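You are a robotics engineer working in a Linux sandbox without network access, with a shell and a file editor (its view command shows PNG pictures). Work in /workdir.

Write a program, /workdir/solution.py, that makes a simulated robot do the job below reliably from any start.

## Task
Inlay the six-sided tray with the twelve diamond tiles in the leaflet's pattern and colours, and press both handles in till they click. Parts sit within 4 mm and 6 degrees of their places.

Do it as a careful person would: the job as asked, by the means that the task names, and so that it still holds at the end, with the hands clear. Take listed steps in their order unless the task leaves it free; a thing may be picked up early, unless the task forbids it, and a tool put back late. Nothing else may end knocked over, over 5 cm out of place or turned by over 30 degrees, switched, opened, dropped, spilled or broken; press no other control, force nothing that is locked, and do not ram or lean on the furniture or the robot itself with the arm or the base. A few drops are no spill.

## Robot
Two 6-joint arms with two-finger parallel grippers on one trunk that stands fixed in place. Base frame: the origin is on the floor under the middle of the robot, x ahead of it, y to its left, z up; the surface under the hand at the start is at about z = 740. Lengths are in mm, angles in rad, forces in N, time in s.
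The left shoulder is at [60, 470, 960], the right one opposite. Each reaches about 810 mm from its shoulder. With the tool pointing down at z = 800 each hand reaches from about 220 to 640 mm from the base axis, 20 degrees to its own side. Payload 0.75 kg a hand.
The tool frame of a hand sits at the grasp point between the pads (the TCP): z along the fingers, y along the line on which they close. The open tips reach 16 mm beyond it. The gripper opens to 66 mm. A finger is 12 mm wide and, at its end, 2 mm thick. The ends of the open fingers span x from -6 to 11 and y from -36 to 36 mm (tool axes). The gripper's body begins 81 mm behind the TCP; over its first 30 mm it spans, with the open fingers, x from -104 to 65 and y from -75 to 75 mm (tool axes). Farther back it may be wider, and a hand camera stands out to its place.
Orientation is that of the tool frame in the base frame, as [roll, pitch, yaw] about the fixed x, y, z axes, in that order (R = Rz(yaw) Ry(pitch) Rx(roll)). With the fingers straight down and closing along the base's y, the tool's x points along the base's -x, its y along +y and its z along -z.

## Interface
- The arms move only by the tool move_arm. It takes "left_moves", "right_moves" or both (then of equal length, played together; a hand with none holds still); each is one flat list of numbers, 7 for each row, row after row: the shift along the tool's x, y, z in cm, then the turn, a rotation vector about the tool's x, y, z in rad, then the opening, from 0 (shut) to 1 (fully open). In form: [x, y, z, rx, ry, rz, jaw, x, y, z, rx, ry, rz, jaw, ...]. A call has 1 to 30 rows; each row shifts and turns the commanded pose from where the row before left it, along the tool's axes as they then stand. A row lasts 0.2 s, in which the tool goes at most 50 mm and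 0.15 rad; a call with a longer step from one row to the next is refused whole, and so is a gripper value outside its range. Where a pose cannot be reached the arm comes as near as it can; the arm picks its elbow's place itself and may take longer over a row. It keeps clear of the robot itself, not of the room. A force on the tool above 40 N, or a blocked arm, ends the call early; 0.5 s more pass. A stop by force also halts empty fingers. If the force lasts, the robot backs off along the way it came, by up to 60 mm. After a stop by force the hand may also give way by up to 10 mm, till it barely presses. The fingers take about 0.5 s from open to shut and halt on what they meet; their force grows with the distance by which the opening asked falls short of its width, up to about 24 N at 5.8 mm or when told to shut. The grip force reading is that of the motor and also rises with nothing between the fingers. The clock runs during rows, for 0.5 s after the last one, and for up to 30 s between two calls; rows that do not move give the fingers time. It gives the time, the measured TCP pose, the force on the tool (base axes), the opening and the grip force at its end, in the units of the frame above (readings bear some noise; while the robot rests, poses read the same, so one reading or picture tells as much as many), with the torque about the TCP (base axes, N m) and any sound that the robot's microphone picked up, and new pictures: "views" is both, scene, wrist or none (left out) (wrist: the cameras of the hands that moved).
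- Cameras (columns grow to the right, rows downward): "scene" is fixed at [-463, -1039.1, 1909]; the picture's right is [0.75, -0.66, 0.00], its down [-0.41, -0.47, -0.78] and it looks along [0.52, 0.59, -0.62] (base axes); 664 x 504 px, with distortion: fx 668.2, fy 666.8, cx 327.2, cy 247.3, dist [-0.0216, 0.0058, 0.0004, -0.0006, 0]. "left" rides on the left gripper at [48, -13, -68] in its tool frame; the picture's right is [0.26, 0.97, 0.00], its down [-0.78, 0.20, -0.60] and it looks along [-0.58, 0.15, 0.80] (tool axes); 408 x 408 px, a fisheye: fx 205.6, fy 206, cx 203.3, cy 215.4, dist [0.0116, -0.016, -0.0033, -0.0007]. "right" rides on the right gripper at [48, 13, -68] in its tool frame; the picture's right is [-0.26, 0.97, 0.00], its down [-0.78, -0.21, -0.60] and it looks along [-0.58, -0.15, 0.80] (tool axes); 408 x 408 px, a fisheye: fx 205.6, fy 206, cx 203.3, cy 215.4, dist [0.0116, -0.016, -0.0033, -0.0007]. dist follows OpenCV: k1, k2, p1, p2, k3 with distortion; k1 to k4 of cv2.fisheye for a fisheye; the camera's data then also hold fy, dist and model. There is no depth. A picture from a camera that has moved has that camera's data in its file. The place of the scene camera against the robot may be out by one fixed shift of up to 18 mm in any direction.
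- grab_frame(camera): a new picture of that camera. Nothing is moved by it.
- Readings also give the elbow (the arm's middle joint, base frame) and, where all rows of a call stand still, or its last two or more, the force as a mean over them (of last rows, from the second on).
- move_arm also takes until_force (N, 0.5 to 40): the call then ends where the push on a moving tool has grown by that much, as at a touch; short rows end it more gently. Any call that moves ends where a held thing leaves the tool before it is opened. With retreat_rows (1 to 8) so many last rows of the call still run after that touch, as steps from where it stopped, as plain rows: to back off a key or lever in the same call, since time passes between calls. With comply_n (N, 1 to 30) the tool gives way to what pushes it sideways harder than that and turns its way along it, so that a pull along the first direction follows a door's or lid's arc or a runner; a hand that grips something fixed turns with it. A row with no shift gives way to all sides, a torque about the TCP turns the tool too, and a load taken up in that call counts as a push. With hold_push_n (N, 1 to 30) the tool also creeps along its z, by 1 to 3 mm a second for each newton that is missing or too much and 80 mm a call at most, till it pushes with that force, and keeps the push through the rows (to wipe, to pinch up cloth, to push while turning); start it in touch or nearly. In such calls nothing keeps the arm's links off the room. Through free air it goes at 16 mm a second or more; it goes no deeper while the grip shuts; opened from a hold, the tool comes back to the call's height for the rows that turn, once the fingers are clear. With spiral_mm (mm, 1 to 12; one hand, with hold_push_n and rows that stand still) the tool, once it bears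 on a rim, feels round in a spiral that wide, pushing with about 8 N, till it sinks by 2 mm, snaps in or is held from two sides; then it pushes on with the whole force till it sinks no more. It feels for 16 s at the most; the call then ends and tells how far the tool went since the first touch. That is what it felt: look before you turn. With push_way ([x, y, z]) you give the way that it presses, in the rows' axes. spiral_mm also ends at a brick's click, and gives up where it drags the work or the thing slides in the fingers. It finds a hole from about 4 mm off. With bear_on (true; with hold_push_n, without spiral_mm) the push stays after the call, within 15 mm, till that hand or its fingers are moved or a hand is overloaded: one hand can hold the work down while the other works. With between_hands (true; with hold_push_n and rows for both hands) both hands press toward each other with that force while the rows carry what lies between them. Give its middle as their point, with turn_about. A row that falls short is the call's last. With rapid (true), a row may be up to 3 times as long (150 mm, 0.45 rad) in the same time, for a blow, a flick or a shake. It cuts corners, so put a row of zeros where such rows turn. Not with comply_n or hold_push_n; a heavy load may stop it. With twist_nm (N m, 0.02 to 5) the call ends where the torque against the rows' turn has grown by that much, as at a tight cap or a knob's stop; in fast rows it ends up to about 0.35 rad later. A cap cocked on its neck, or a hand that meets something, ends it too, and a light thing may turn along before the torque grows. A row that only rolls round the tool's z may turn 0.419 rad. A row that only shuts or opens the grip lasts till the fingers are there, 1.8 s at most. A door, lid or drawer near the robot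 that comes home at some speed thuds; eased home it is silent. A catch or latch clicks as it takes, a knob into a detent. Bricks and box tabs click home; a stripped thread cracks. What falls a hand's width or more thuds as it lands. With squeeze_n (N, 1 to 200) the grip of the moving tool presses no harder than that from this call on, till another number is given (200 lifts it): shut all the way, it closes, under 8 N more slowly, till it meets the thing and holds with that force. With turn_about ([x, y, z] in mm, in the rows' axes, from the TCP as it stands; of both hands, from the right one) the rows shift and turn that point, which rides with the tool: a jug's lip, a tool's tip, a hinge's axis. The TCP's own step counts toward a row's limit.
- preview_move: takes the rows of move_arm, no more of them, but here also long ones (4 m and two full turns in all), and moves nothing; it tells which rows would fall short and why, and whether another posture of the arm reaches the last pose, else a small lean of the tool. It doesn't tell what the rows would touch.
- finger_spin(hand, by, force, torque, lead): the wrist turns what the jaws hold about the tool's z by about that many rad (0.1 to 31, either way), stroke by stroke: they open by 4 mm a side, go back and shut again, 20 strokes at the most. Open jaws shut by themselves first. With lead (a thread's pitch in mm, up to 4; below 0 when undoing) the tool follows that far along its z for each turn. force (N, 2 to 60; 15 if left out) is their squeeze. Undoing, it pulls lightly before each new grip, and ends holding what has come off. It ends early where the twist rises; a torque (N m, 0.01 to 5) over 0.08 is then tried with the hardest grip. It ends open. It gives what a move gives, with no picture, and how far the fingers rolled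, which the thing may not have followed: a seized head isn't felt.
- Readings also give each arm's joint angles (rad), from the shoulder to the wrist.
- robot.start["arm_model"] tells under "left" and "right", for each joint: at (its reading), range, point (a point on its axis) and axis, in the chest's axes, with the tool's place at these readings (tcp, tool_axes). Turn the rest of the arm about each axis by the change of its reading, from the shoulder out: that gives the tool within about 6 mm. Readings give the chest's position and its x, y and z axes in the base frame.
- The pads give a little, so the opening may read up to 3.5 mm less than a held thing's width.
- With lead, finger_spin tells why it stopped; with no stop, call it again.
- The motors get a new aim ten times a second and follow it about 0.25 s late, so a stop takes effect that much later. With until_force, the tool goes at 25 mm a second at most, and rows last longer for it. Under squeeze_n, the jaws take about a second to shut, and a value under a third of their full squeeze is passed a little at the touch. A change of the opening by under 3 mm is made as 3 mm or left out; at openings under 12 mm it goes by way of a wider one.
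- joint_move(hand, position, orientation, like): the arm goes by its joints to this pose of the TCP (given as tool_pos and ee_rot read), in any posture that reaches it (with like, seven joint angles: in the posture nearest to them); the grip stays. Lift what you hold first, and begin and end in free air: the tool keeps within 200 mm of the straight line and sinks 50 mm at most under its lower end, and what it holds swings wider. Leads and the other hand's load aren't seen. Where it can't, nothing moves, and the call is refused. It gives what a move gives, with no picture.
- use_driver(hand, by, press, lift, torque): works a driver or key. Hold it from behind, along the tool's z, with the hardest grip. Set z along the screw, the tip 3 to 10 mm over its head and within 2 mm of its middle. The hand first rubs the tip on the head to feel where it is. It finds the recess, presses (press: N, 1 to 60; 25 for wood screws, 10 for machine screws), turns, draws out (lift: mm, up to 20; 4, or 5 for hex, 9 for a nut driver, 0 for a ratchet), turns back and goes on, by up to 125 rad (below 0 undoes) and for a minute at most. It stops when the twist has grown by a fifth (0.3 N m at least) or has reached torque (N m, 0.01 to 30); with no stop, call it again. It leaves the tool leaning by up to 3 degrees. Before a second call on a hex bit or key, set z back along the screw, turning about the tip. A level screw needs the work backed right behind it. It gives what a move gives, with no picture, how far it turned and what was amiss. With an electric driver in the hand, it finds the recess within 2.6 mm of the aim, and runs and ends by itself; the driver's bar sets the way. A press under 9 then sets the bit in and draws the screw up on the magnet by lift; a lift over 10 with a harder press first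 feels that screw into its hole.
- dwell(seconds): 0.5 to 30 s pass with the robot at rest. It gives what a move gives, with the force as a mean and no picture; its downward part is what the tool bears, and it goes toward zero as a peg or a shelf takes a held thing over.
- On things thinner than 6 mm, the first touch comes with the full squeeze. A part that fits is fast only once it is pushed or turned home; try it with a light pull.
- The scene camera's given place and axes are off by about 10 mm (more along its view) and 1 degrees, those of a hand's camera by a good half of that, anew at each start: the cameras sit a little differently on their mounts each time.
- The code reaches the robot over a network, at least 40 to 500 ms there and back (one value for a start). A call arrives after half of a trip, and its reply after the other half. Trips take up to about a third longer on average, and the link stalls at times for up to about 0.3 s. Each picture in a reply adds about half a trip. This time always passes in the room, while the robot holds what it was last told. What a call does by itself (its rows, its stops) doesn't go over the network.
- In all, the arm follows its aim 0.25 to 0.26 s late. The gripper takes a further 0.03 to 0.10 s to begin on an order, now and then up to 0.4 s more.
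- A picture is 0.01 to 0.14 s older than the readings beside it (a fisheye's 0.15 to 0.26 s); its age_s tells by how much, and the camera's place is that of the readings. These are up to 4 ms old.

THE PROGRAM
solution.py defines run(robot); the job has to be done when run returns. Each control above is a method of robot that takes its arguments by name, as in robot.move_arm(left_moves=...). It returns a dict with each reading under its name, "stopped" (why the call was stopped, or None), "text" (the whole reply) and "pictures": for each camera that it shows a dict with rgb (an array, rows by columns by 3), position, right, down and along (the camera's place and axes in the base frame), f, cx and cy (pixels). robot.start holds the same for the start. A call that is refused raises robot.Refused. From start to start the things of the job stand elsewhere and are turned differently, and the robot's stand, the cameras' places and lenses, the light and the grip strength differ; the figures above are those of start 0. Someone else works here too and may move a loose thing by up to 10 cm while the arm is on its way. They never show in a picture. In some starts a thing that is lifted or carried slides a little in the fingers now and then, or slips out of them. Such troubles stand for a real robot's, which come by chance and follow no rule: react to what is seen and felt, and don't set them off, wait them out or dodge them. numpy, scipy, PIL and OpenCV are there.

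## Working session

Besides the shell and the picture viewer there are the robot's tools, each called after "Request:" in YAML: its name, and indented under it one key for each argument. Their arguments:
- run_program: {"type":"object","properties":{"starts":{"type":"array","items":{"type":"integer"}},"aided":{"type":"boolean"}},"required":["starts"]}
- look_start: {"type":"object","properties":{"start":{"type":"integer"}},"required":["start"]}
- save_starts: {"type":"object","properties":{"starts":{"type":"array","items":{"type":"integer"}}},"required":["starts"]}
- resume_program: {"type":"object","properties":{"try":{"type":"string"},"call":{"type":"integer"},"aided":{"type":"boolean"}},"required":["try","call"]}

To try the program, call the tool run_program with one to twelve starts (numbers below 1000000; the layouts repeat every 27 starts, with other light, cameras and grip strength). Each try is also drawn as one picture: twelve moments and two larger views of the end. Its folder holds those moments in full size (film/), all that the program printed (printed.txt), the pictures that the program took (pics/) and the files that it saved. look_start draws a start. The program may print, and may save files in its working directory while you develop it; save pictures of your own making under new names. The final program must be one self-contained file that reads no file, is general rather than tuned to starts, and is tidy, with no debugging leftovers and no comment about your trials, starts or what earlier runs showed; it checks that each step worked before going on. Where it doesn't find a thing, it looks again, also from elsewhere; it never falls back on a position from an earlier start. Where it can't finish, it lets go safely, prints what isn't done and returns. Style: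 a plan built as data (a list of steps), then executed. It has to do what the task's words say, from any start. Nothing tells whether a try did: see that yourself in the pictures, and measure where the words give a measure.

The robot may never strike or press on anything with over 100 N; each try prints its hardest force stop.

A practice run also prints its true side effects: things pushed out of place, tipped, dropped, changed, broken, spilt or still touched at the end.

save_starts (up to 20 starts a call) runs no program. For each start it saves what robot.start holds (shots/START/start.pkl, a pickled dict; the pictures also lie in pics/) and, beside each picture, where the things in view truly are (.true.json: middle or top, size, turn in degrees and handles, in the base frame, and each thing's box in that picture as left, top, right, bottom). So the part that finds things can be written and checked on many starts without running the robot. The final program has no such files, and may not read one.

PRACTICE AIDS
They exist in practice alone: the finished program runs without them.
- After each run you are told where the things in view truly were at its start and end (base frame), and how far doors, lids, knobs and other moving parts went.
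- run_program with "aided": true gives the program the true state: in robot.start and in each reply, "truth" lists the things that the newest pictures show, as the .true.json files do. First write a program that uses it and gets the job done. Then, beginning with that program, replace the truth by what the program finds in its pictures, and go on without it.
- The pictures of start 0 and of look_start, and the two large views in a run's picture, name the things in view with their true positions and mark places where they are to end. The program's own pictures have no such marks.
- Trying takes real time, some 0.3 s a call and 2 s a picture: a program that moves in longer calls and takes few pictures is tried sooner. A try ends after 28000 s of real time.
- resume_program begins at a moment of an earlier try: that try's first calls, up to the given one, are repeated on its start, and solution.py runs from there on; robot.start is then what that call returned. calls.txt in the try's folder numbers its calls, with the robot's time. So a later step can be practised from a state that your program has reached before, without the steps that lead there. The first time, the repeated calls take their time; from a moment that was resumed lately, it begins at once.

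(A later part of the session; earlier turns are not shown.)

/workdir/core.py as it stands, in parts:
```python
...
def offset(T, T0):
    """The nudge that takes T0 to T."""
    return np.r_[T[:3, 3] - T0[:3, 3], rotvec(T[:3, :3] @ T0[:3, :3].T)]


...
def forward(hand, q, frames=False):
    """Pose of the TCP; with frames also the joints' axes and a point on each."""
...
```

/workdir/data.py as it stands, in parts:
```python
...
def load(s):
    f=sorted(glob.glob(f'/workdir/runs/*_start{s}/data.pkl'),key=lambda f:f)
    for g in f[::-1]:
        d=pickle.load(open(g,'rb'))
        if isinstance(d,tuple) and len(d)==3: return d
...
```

Request:
run_program:
  starts: [9,10]
  aided: true

```text
start 9: the program ran to its end; ended at 493 s after 259 calls; force stops 0; side effects: none; picture: runs/012_start9/film.png
truly, at the start (base frame, mm): cream diamond tile middle [309.0, 265.0, 761.0], turned -69.0 degrees; cream diamond tile middle [540.0, -144.0, 761.0], turned 153.0 degrees; cream diamond tile middle [448.0, 427.0, 761.0], turned -88.0 degrees; cream diamond tile middle [448.0, -277.0, 761.0], turned -93.0 degrees; green diamond tile middle [438.0, -157.0, 761.0], turned -95.0 degrees; green diamond tile middle [526.0, 307.0, 761.0], turned -88.0 degrees; green diamond tile middle [536.0, -277.0, 761.0], turned -93.0 degrees; green diamond tile middle [324.0, 468.0, 761.0], turned 33.0 degrees; blue diamond tile middle [550.0, 470.0, 761.0], turned -25.0 degrees; blue diamond tile middle [350.0, -157.0, 761.0], turned -93.0 degrees; blue diamond tile middle [438.0, 307.0, 761.0], turned -86.0 degrees; blue diamond tile middle [355.0, -326.0, 761.0], turned -112.0 degrees; brass handle middle [621.0, 323.0, 762.0], turned -87.0 degrees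; brass handle middle [631.0, -300.0, 762.0], turned -40.0 degrees; six-sided tray middle [495.0, 75.0, 765.0], turned -90.0 degrees; inlay carrying board middle [475.0, 75.0, 753.0], turned -90.0 degrees
truly, at the end (base frame, mm): cream diamond tile middle [578.0, 76.0, 769.0], turned 91.0 degrees; cream diamond tile middle [540.0, -144.0, 761.0], turned 153.0 degrees; cream diamond tile middle [413.0, 75.0, 769.0], turned 92.0 degrees; cream diamond tile middle [464.0, 75.0, 775.0], turned -90.0 degrees; green diamond tile middle [539.0, 3.0, 769.0], turned -149.0 degrees; green diamond tile middle [454.0, 147.0, 769.0], turned -152.0 degrees; green diamond tile middle [536.0, -277.0, 761.0], turned -93.0 degrees; green diamond tile middle [535.0, 100.0, 769.0], turned -149.0 degrees; blue diamond tile middle [537.0, 149.0, 769.0], turned -29.0 degrees; blue diamond tile middle [535.0, 52.0, 769.0], turned -30.0 degrees; blue diamond tile middle [454.0, 2.0, 769.0], turned -29.0 degrees; blue diamond tile middle [355.0, -326.0, 761.0], turned -112.0 degrees; brass handle middle [621.0, 323.0, 762.0], turned -87.0 degrees; brass handle middle [631.0, -300.0, 762.0], turned -40.0 degrees; six-sided tray middle [496.0, 75.0, 765.0], turned -89.0 degrees; inlay carrying board middle [475.0, 75.0, 753.0], turned -90.0 degrees
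ine 84, in go2
    m=go(self,T,pace,within,free)
  File "/workdir/core.py", line 824, in go
    self.rig.move({self: T}, pace, free)
    ~~~~~~~~~~~~~^^^^^^^^^^^^^^^^^^^^^^^
  File "/workdir/dev.py", line 79, in mv2
    mv(self,targets,*a,**k)
    ~~^^^^^^^^^^^^^^^^^^^^^
  File "/workdir/core.py", line 902, in move
    self.play(rows)
    ~~~~~~~~~^^^^^^
  File "/workdir/core.py", line 890, in play
    raise Trouble(f"a move was stopped: {reply['stopped']}")
core.Trouble: a move was stopped: stopped in row 9 (left hand): the held thing left the tool; the commanded pose is now the measured one

start 10: the program ran to its end; ended at 177 s after 77 calls; force stops 0; side effects: none; picture: runs/012_start10/film.png
truly, at the start (base frame, mm): cream diamond tile middle [316.0, 170.0, 761.0], turned -81.0 degrees; cream diamond tile middle [526.0, -257.0, 761.0], turned -95.0 degrees; cream diamond tile middle [448.0, 327.0, 761.0], turned -88.0 degrees; cream diamond tile middle [457.0, -419.0, 761.0], turned -83.0 degrees; green diamond tile middle [438.0, -257.0, 761.0], turned -95.0 degrees; green diamond tile middle [601.0, 199.0, 761.0], turned 177.0 degrees; green diamond tile middle [536.0, -377.0, 761.0], turned -93.0 degrees; green diamond tile middle [342.0, 295.0, 761.0], turned 12.0 degrees; blue diamond tile middle [542.0, 347.0, 761.0], turned -85.0 degrees; blue diamond tile middle [340.0, -215.0, 761.0], turned 16.0 degrees; blue diamond tile middle [312.0, 46.0, 761.0], turned -80.0 degrees; blue diamond tile middle [326.0, -400.0, 761.0], turned -155.0 degrees; brass handle middle [654.0, 350.0, 755.0], turned -58.0 degrees; brass handle middle [610.0, -355.0, 781.0], turned 0.0 degrees; six-sided tray middle [495.0, -25.0, 765.0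], turned -90.0 degrees; inlay carrying board middle [475.0, -25.0, 753.0], turned -90.0 degrees
truly, at the end (base frame, mm): cream diamond tile middle [316.0, 170.0, 761.0], turned -81.0 degrees; cream diamond tile middle [526.0, -257.0, 761.0], turned -95.0 degrees; cream diamond tile middle [448.0, 327.0, 761.0], turned -88.0 degrees; green diamond tile middle [435.0, -258.0, 761.0], turned -94.0 degrees; green diamond tile middle [601.0, 199.0, 761.0], turned 177.0 degrees; green diamond tile middle [342.0, 295.0, 761.0], turned 12.0 degrees; blue diamond tile middle [537.0, 47.0, 769.0], turned 150.0 degrees; blue diamond tile middle [340.0, -215.0, 761.0], turned 16.0 degrees; blue diamond tile middle [312.0, 46.0, 761.0], turned -80.0 degrees; blue diamond tile middle [326.0, -400.0, 761.0], turned -155.0 degrees; brass handle middle [654.0, 350.0, 755.0], turned -58.0 degrees; brass handle middle [610.0, -355.0, 781.0], turned 0.0 degrees; six-sided tray middle [495.0, -25.0, 765.0], turned -90.0 degrees; inlay carrying board middle [475.0, -25.0, 753.0], turned -90.0 degrees; tray leaflet middle [781.0, 24.0, 873.0], turned -95.0 degrees
ne 84, in go2
    m=go(self,T,pace,within,free)
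  File "/workdir/core.py", line 824, in go
    self.rig.move({self: T}, pace, free)
    ~~~~~~~~~~~~~^^^^^^^^^^^^^^^^^^^^^^^
  File "/workdir/dev.py", line 79, in mv2
    mv(self,targets,*a,**k)
    ~~^^^^^^^^^^^^^^^^^^^^^
  File "/workdir/core.py", line 902, in move
    self.play(rows)
    ~~~~~~~~~^^^^^^
  File "/workdir/core.py", line 890, in play
    raise Trouble(f"a move was stopped: {reply['stopped']}")
core.Trouble: a move was stopped: stopped in row 8 (right hand): the held thing left the tool; the commanded pose is now the measured one
```

```bash
cd /workdir && for s in 9 10; do grep -B14 -m1 STOP runs/012_start$s/log.txt | cut -c1-170; tail -3 runs/012_start$s/calls.txt | cut -c1-300; done; grep -h 'grip view' runs/012*/log.txt | cut -c1-120
```

```text
458   < pick  = True 
458   > put_down  <0.58 cream(444.6,-276.9,767.0 y87.3 t0.1) R w48/60 c0.00 tool-tilt0 ->(331.9,-25.3,767.0 y90.3 t0.0)>
462     grip view68 shift(tool) [-0.4 -0.9  0.5] turn [-0.2 -1.   0. ] [(57, 58)] w 46.7
466     go R (332.3,-25.9,774.9 y120.3 t1.1) miss [-1.8 -0.1 -1. ] [-0.3  0.1  0.1] F [0.7, -1.1, 3.0]
467    < set_jaw R 55.70 = 55.70 
469   > pick  <0.37 cream(333.8,-25.2,767.5 y90.2 t0.3) L w48/60 c0.01 tool-tilt5 ->(490.2,125.0,783.0 y90.3 t0.0)>
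482     tray view69 61 92 [0.6 0.1 0. ] [-0.2   0.02  0.13]
482     refind view69 cream(332.2,-24.1,767.0 y89.9 t0.0) True (72, 72) [-1.6  1.  -0.5] [-0.3  0.1 -0.4]
484     refind view70 cream(332.3,-23.8,767.1 y89.9 t0.2) True (72, 72) [0.1 0.3 0.1] [-0.   0.2  0. ]
487     go L (331.6,-22.6,777.8 y119.9 t4.9) miss [ 0.8  0.6 -0.3] [ 0.1 -0.1 -0.1] F [-1.9, 1.8, 0.9]
488    < set_jaw L 0 = 46.70 
490   < pick  = True 
490  < fetch  = <0.37 cream(332.3,-23.8,767.1 y89.9 t0.2) L w48/60 c0.01 tool-tilt5 ->(490.2,125.0,783.0 y90.3 t0.0)> [1.5s]
490  < easiest_entry  = [(1.5,49.8,20.0 y90.0 t0.0) -1.85] 
493 STOP stopped in row 9 (left hand): the held thing left the tool; the commanded pose is now the measured one
257 488.3 s move_arm
258 490.5 s move_arm
259 493.4 s move_arm
144   go L (534.3,50.6,801.3 y120.1 t20.6) miss [0.3 0.3 1.1] [ 0.3 -0.  -0.4] F [-4.0, 2.3, 0.9]
146   go L (534.3,50.6,793.0 y120.1 t20.6) miss [-1.1  1.3 -2. ] [ 0.4  0.1 -0.2] F [-1.8, 1.4, 0.6]
148   go L (536.2,53.7,793.0 y120.1 t20.6) miss [-0.8  1.8 -1.3] [0.3 0.2 0.1] F [5.7, -4.8, -1.6]
149  < set_jaw L 55.60 = 55.60 
153  < set_jaw L 66.00 = 65.60 
154   tray view24 224 276 [-0.2 -0.1  0.2] [-0.01 -0.08 -0.1 ]
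154   refind view24 blue(538.9,46.6,774.2 y-30.6 t0.6) True (72, 72) [ 0.1 -2.1 -0.8] [-0.2  0.6 -0.3]
154 > lay_tile  -60
154  > fetch 
154   > pick  <0.52 green(437.4,-258.0,767.0 y84.8 t0.0) R w48/60 c0.03 tool-tilt10 ->(537.1,-99.0,783.0 y-150.3 t0.0)>
166     refind view25 green(436.6,-258.1,767.3 y84.7 t1.5) True (72, 72) [-0.9 -0.1  0.3] [ 1.3 -0.7 -0.1]
169     refind view26 green(436.8,-258.0,767.4 y85.0 t1.1) True (69, 72) [0.2 0.1 0.1] [-0.3  0.2  0.2]
173     go R (435.5,-255.7,778.2 y114.8 t9.4) miss [0.6 1.2 0.9] [ 0.4 -0.1 -0.1] F [-1.1, -1.6, 1.0]
174    < set_jaw R 0 = 46.70 
177 STOP stopped in row 8 (right hand): the held thing left the tool; the commanded pose is now the measured one
75 173.0 s move_arm
76 174.5 s move_arm
77 176.7 s move_arm
132   grip view22 shift(tool) [-0.6 -0.1  0.1] turn [-0.7  0.2  0.2] [(55, 58)] w 46.6
135   grip view23 shift(tool) [ 0.1  0.2 -0.3] turn [ 0.   0.3 -0. ] [(56, 57)] w 46.6
139   grip view28 shift(tool) [1.  0.5 3.8] turn [-0.4  2.1  0.5] [(57, 59)] w 46.7
142   grip view29 shift(tool) [-0.3  0.1  1.3] turn [ 0.2 -1.6 -0.3] [(58, 59)] w 46.7
178   grip view33 shift(tool) [ 0.1 -0.5 -0.1] turn [0.1 0.4 0.2] [(53, 57)] w 46.7
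181   grip view34 shift(tool) [ 0.  -0.  -0.1] turn [ 0.5  0.1 -0. ] [(54, 57)] w 46.7
229   grip view38 shift(tool) [-0.8  0.3  0.3] turn [-0.2 -1.2  0.1] [(53, 57)] w 46.7
232   grip view39 shift(tool) [0.1 0.1 0.1] turn [-0.1 -0.3  0.1] [(53, 57)] w 46.7
268   grip view43 shift(tool) [ 0.5 -0.4 -0.3] turn [-0.2 -0.1 -0.1] [(53, 57)] w 46.7
271   grip view44 shift(tool) [ 0.1 -0.  -0.2] turn [-0.  -0.1 -0. ] [(55, 57)] w 46.7
310   grip view48 shift(tool) [-0.9 -0.8  0.4] turn [-0.7 -0.1 -0.2] [(58, 59)] w 46.7
313   grip view49 shift(tool) [ 2.  -0.3 -1.4] turn [ 1.5 -1.8  0.5] [(56, 58)] w 46.7
343   grip view53 shift(tool) [-0.4  0.2  0.2] turn [-0.9  0.3  0.3] [(55, 57)] w 46.7
346   grip view54 shift(tool) [ 0.4 -0.2 -0.6] turn [0.  0.1 0.2] [(55, 57)] w 46.7
381   grip view58 shift(tool) [ 0.8 -0.1 -0.9] turn [ 0.8 -0.3  0.4] [(59, 59)] w 46.7
384   grip view59 shift(tool) [ 0.2 -0.1 -0.3] turn [0.2 0.3 0. ] [(58, 59)] w 46.7
423   grip view63 shift(tool) [ 0.1 -0.1  0.5] turn [-0.2  0.   0.7] [(47, 55)] w 46.7
426   grip view64 shift(tool) [ 0.2  0.1 -0.2] turn [-0.1 -0.1 -0.1] [(44, 55)] w 46.7
462     grip view68 shift(tool) [-0.4 -0.9  0.5] turn [-0.2 -1.   0. ] [(57, 58)] w 46.7
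```

```bash
cd /workdir && cat > an6.py <<'E'
import pickle,glob,sys
from core import *
np.set_printoptions(precision=1,suppress=True,linewidth=220)
M=pickle.load(open('runs/012_start9/moves.pkl','rb'))
for m in M[28:85]:
    d=offset(forward(m['hand'],m['goal']),forward(m['hand'],m['q']))
    print(m['hand'][0],int(m['load']),'want',(m['goal']-m['q0'])*1e3,'rest-cmd',(m['q']-m['sent'])*1e3,'miss',(m['q']-m['goal'])*1e3,-d[:3])
E
python an6.py | awk '{gsub(/ +/," ");print}' | cut -c1-190
```

```text
l 0 want [ 2.3 69. 48.2 -1.5 -124.6 9. ] rest-cmd [-5.5 15.1 -8.8 -2.4 8.2 1.2] miss [ 1.3 1. -4.5 -5.3 2.5 9.8] [ 1.1 -0.2 0.8]
l 0 want [ 0.1 26.1 8.6 1.5 -34.9 -5.1] rest-cmd [-2.1 6.6 1. -2.4 2.1 3.8] miss [-0.3 -8.1 8.6 0.7 -5.4 -3.7] [-0.8 -0. 1.8]
l 0 want [ 0.4 24.3 -7.4 -2. -11.9 5.9] rest-cmd [-2.1 6.6 17.2 1.3 -0.5 -7.8] miss [-0.3 -2. 7.5 2.1 -4. -5.9] [-1.7 0.1 -0.9]
l 1 want [ 0.1 -85.7 -17.7 6.1 103.1 -9.8] rest-cmd [-2.2 30.9 16.1 -0.4 4.3 4.8] miss [-0.4 -1.4 6.4 2.4 3.3 -0.5] [-2.8 0.1 -1.1]
r 0 want [ -380.1 -1033.8 1074. 24.8 130.6 -122.1] rest-cmd [-0.7 21.9 2.7 -1.5 -4.3 -5.4] miss [ -9.4 -12. -9.2 1.6 2.3 -12. ] [ 1.9 -2.4 6.1]
l 1 want [-617.5 281.7 -564.1 36.4 256.3 -560.8] rest-cmd [-0.4 18.7 1.7 1.7 12.6 -3.1] miss [ -2.7 10.4 -12.8 3.6 9.2 -8.1] [-0.2 -1. -2.2]
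l 1 want [ 11.5 -8. 83.8 -31.2 -108.3 21.4] rest-cmd [-7. 42.7 -3.3 2.6 4.4 -2.4] miss [ 0.9 3.5 2.6 -0.2 -8.4 5.7] [ 0.6 0.3 -2.6]
l 1 want [ -6.1 20.1 -38.4 16.9 43.5 -12.3] rest-cmd [ 1.4 11.1 16.2 -0.8 0.8 0.9] miss [ 1. -5.7 10.8 -1.5 -3.3 0.9] [-1.2 1.1 0.1]
l 1 want [ -1. 5.9 -11. 1.6 3.2 -1. ] rest-cmd [ 2. 12.4 15.9 -3.2 0.2 3.1] miss [ 0.9 -1. 4. -3.1 -1.9 5.1] [-0.5 0.3 -0.6]
l 1 want [ -1. 19.1 2.5 2.6 -22.7 -3.9] rest-cmd [ 2.5 11.3 1.5 -1.1 4.8 4.3] miss [ 0.8 -1.3 0.7 1.4 0.3 3.7] [0.3 0.6 0.5]
l 1 want [ 5.7 0.4 1.1 -1.9 -1. 3. ] rest-cmd [-8.5 26.4 6.2 2.1 -0.4 -5.1] miss [-2. 0.4 -1.6 2. -2.9 -3.1] [ 0.4 -1.2 0.3]
l 0 want [ 0.3 -54.7 -33.3 1.6 87.9 -4.1] rest-cmd [-2. 35. 18.1 -0.4 -5.2 5.2] miss [ 0.4 -4.4 3.2 2. -5.8 4.7] [1. 0.1 1.7]
l 0 want [ 577.5 -1065.8 1110.6 43.3 35.3 -478.6] rest-cmd [-4.2 18.6 -0.8 -2.4 1. 6.2] miss [ 2.2 -17.4 -3.9 -1.1 4.7 2.1] [-0.2 0.4 6.2]
r 0 want [ 526.3 811.5 -555.7 502.5 -217.7 -1739. ] rest-cmd [-5.3 9.9 15. -5.6 -3.5 5.8] miss [ 2.6 11.5 3.5 -3.3 -1.1 8.2] [-2.7 -0.7 -6.8]
r 0 want [ -0.7 67.5 21.6 39. -91.6 -66.2] rest-cmd [ 4.4 9.9 5.6 -8.3 -7.3 3.3] miss [ 0.9 2.9 -2.1 -3.6 -4. -0.4] [ 0.8 0.1 -1.2]
r 0 want [ -3.8 29.5 -4.7 17.2 -7.9 -19.3] rest-cmd [ 5.2 7.3 16.8 -8.9 -2. 1.5] miss [ 1.1 -1.9 3.1 -1.5 4.3 -2. ] [-1.9 -0.3 0.1]
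r 0 want [ -1.1 18.4 -2.6 7.9 -18.8 -9. ] rest-cmd [ 5. 5.1 18. -9.6 -1.6 1.7] miss [ 0. -2.7 2.5 -1.1 1.5 -0.3] [-0.7 -0.4 0.7]
r 1 want [ -0.2 -89.2 -10.4 -34.2 85.2 61.9] rest-cmd [ 0.4 36.1 15.5 -2.1 2.3 -8.1] miss [ 0.4 1.8 0. 4.5 7.9 -2. ] [-2. 0.4 -0.4]
r 1 want [ 235. 415.3 -841. -381.1 -42.1 1424.3] rest-cmd [ -5.7 16.3 8.2 0.7 7.2 -11.6] miss [-0.7 8.2 -7.3 4.6 7.1 -4.3] [-0.8 -0.2 -3.2]
r 1 want [ -0.8 10.6 57. 11.2 -79.8 -18.9] rest-cmd [ 5.1 17.2 -4.7 -4.5 12.2 3.4] miss [ 0.7 3. -6.2 -0.3 7.8 5.1] [-0.7 0.2 -0.3]
r 1 want [ -3.9 3.4 11.4 15.1 -17.8 -18.9] rest-cmd [ 6.6 20.1 -10.5 -9.5 11.1 7.2] miss [ 1.8 3.6 -8.3 -5.1 0.9 5.9] [0.6 1.1 0.5]
r 1 want [-1.7 -3.5 8. 5. -0.8 -5.7] rest-cmd [ 5.4 42.8 13.2 -5.9 -4.4 4.7] miss [ -0.7 -3.8 21.7 2.3 -12.6 -1.1] [-1.6 -2. -4.5]
r 1 want [ 0.8 4. -22.1 -2.5 12.8 1.3] rest-cmd [-5.1 13.1 18.5 -2.5 2.1 -0.9] miss [-0.5 -5.3 -0.4 0.1 -3.5 -0.5] [1.4 0.8 4. ]
r 1 want [ 0.6 5.5 0.1 -0.3 3.6 0.6] rest-cmd [-0.1 11.7 10.9 -2. 4.2 -2.2] miss [-0.4 -3.5 -2.3 2.5 1.2 -1.7] [0.6 0.7 3.2]
r 1 want [ 0.4 3.6 2.2 -2.5 -1.2 1.7] rest-cmd [-0.1 15. 8.7 2.1 -0.7 -2.2] miss [-0.4 2.4 0.9 4.6 -7.3 -1.7] [ 0.4 0.7 -1.2]
r 1 want [ 0.4 -2.4 -1. -4.7 7.3 1.8] rest-cmd [ 0.1 43.5 10.6 0. 7.3 -2.2] miss [-0.2 1.1 -3.3 -0.9 3.4 -1.7] [ 0.2 -0.1 0.2]
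r 1 want [ 0.3 11.7 6.2 3.1 -18.9 -1.8] rest-cmd [-0.1 12.1 5.2 -3.4 4.4 -0.8] miss [-0.4 -2.6 -3.2 0.3 -7.4 -0.3] [2.2 1.4 3.6]
r 1 want [-5.6 -2. 12.5 3.4 3.9 -8. ] rest-cmd [ 8. 44.9 -4.2 -4.7 9.3 6.3] miss [ 2.5 1.8 -12.7 -1. 2.9 1.4] [0.6 2.7 3.3]
r 0 want [ -0. -52.7 -31.3 -11.1 82.6 18.8] rest-cmd [ 0.4 46.5 5.5 2.4 12.7 -8.6] miss [ 0.1 3.5 -13.8 2.2 6.3 -2.7] [0.8 1.5 2.5]
l 0 want [ -142.5 570. -190.7 78.7 -309.3 -2316.4] rest-cmd [ 4. 11.2 6. -5.8 6.1 10.3] miss [ 0.5 15. -8.3 -3.7 2.5 4.6] [ 0.8 -0.5 -3.9]
l 0 want [ 4.9 74. 44. 4.7 -131.1 -10.2] rest-cmd [-3.8 8.3 -6. -1.7 3.9 10.4] miss [ 0.6 0.8 0. 3.2 -1.6 1.3] [ 0.3 0.7 -0.3]
l 0 want [ -1.7 28.3 10.4 2.2 -45.7 -8.6] rest-cmd [ 4.1 9.3 -6.1 -4.8 4.8 9.2] miss [ 0.2 1.2 -0. -2.3 0.6 -0.9] [-0.4 -0.2 -0.5]
l 0 want [ -0.1 18.5 1.6 4.1 -21.6 -1.7] rest-cmd [ 0.3 7.8 -4.4 -4.6 0.1 5.4] miss [ 0.2 -1.2 1.6 -0.4 -4.6 -1.5] [ 0.4 -0.1 0.1]
l 1 want [ 0.2 -105. -18.6 -9.9 123.1 14.9] rest-cmd [-0.3 27.3 10.9 2.3 1.3 -6.9] miss [ -0.3 -8.4 2.9 4.5 0.4 -11.3] [0. 0.6 2.6]
r 0 want [ -738.2 -1230.2 1388.4 -172.6 294.4 389.1] rest-cmd [ 3.7 23.4 -0.4 -0.7 -5.6 -9.1] miss [ -1.8 -22.3 -5.8 -2.3 -16.8 -1.6] [ 4.5 -1. 8.3]
l 1 want [-705.5 331.9 -613.8 -110.3 159.5 2546.4] rest-cmd [ 3.9 10.2 9.6 0.5 0.5 -4.7] miss [-0.2 7.5 -0.2 -0. -0.7 -0.6] [-0.6 0.5 -3.9]
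l 1 want [ 3.1 40.4 -2.1 -4. -23.9 4.2] rest-cmd [-3.9 8. 9.9 0.9 4.6 -1. ] miss [ 0.2 -0.3 0.3 0.5 0. 3.6] [0.1 0.2 0.1]
l 1 want [-0.1 10.6 -3.3 -1.1 -1.8 -5.6] rest-cmd [ 0.5 8.1 13.3 -2.3 -3.1 10.5] miss [ 0.5 -0. 3.4 -1.2 -7.6 7.3] [ 0.3 -0.2 -0.8]
l 1 want [-0.5 0.1 -3.5 1.3 7.6 -7.4] rest-cmd [ 0.3 21.6 6.4 -2.3 7.2 11.4] miss [ 0.3 0.1 -6. -1.2 12.2 3.7] [-0.4 0.2 1.4]
l 1 want [ -0.4 -0.1 5.9 1.3 -12.2 -3.9] rest-cmd [ 0.7 21.4 2.4 -2.3 -1.4 11. ] miss [ 0.8 -0.1 9.7 -1.3 -4.4 0.5] [-1.4 1.9 -2.6]
l 1 want [-0.8 0.1 -9.8 1.4 4.5 -0.7] rest-cmd [ 4.8 21.2 13. -0.8 1.9 4.4] miss [ 0.8 -0.2 3.1 0.3 3.1 -2.4] [-0.8 1.5 -0.8]
l 1 want [-0.8 0.2 -3.1 -0.2 -3.1 2.4] rest-cmd [ 4.1 21.5 11. -0.5 0.4 4. ] miss [-0.5 0.1 -0.8 0.5 -2.1 -2.8] [ 0.3 -0.6 0.2]
l 1 want [ 0.4 14.3 4.3 -0.8 -15.8 3.4] rest-cmd [-0.3 4.4 5.8 -3.6 -1.6 -0.4] miss [-0.5 -3.7 7.3 -2.5 -3.3 -3.2] [-1.3 0.5 -0. ]
l 1 want [-4.8 -3.9 7.5 2.9 -4.1 -2.1] rest-cmd [ 8.6 31.5 6.8 -2.5 -8.5 7. ] miss [ 4.4 -3.4 8.3 0.4 -10.2 0.2] [ 1.7 1.8 -0.4]
l 0 want [ 0.4 -65.4 -24.6 1.1 90. -1.9] rest-cmd [ 0. 36.7 18.2 -1.8 -0.1 8.6] miss [-0.2 1.8 7.1 -0.8 0.7 1.8] [-2. 1.8 -3. ]
l 0 want [ 156.9 -326.7 586.7 8.9 144.5 -209.4] rest-cmd [-7.6 27.6 3.2 -3.7 -7.4 6.1] miss [-3.9 -8.6 3.2 -0.7 -6.9 -4.7] [-0.1 -1.8 1.9]
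l 0 want [ 3.1 108.4 15.4 -1.4 -116.1 3.3] rest-cmd [-2.9 6.2 -4.7 -1.3 2.5 -2.9] miss [ 3.7 3.2 -7.1 0.3 5.7 -2.1] [1.8 0.2 0.3]
l 0 want [ -5.3 31.1 10.3 2.4 -44. -3. ] rest-cmd [ 7.6 7.4 -6. -2.7 5.2 6. ] miss [ 3.4 2. -3.1 0.8 4.1 3.6] [0.9 0.9 0. ]
l 0 want [ -3.6 18. 3.6 -1. -24.7 -3.4] rest-cmd [ 3.7 4.9 -2.1 0.7 3.8 8.4] miss [-2.5 -2.1 3.1 1.8 -0.3 1.5] [-1. 0.2 0.2]
l 1 want [ 0.1 -107.7 -12.3 0.8 120. -1.6] rest-cmd [ 1.4 30. 11. -1.8 -1.4 3.1] miss [-0.1 -3.7 0.8 -0.7 -3. 0.7] [ 0.5 -0.6 0.9]
l 1 want [ 89.6 591.3 -1145.3 -159. -104.7 -2625.9] rest-cmd [-3.6 21.4 -1.4 0.2 1.7 5.3] miss [ -0.5 17.3 -12.1 -0.6 -0.2 -1.6] [ 0.3 -0.7 -6.8]
l 1 want [ 0. 17.7 29.1 -3.3 -40.1 19.3] rest-cmd [ 0.8 10.3 1.8 -2.5 3.8 -3.4] miss [-0.4 -6.8 16. -2.9 2.1 -0.1] [-3.3 1.3 -1.4]
l 1 want [ -0.4 11.1 -8.3 2.9 -16.1 1.9] rest-cmd [ 1.8 14.1 11.5 -6.4 6.3 -0.4] miss [ 0.6 2.1 6.7 -0.8 3. -1.5] [-2.1 1.7 -3.9]
l 1 want [-0.6 -2.2 -6.5 0.8 -3.3 1.4] rest-cmd [ 6.2 42.6 6.4 -3.5 7.8 1.3] miss [ 0.4 2.2 -2.4 0.5 2.3 0.2] [ 0. 0.3 -0.7]
l 1 want [ -0.4 8.5 5.5 -2. -15.9 2.6] rest-cmd [ 0.4 9. 12.7 -3.5 -4.9 1.3] miss [ -1.1 -5. 17.7 -1.6 -12.1 0.1] [-1.7 0.4 -2.2]
l 1 want [ 3.1 14.7 -37. 1.9 21.6 -0.1] rest-cmd [-6.3 15.2 13.8 -4.4 3.8 1.7] miss [-3. 1.1 6.8 1.7 -0.9 0.5] [-2.5 -0.3 -3.1]
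l 0 want [ -0.2 -54.7 -28.2 8.1 81.7 -16.3] rest-cmd [ 1.5 37.8 26.9 -4.2 -8.8 8.1] miss [ 0.1 -3.9 19.9 1.9 -13.5 2.5] [-1.1 1.5 -3.9]
```

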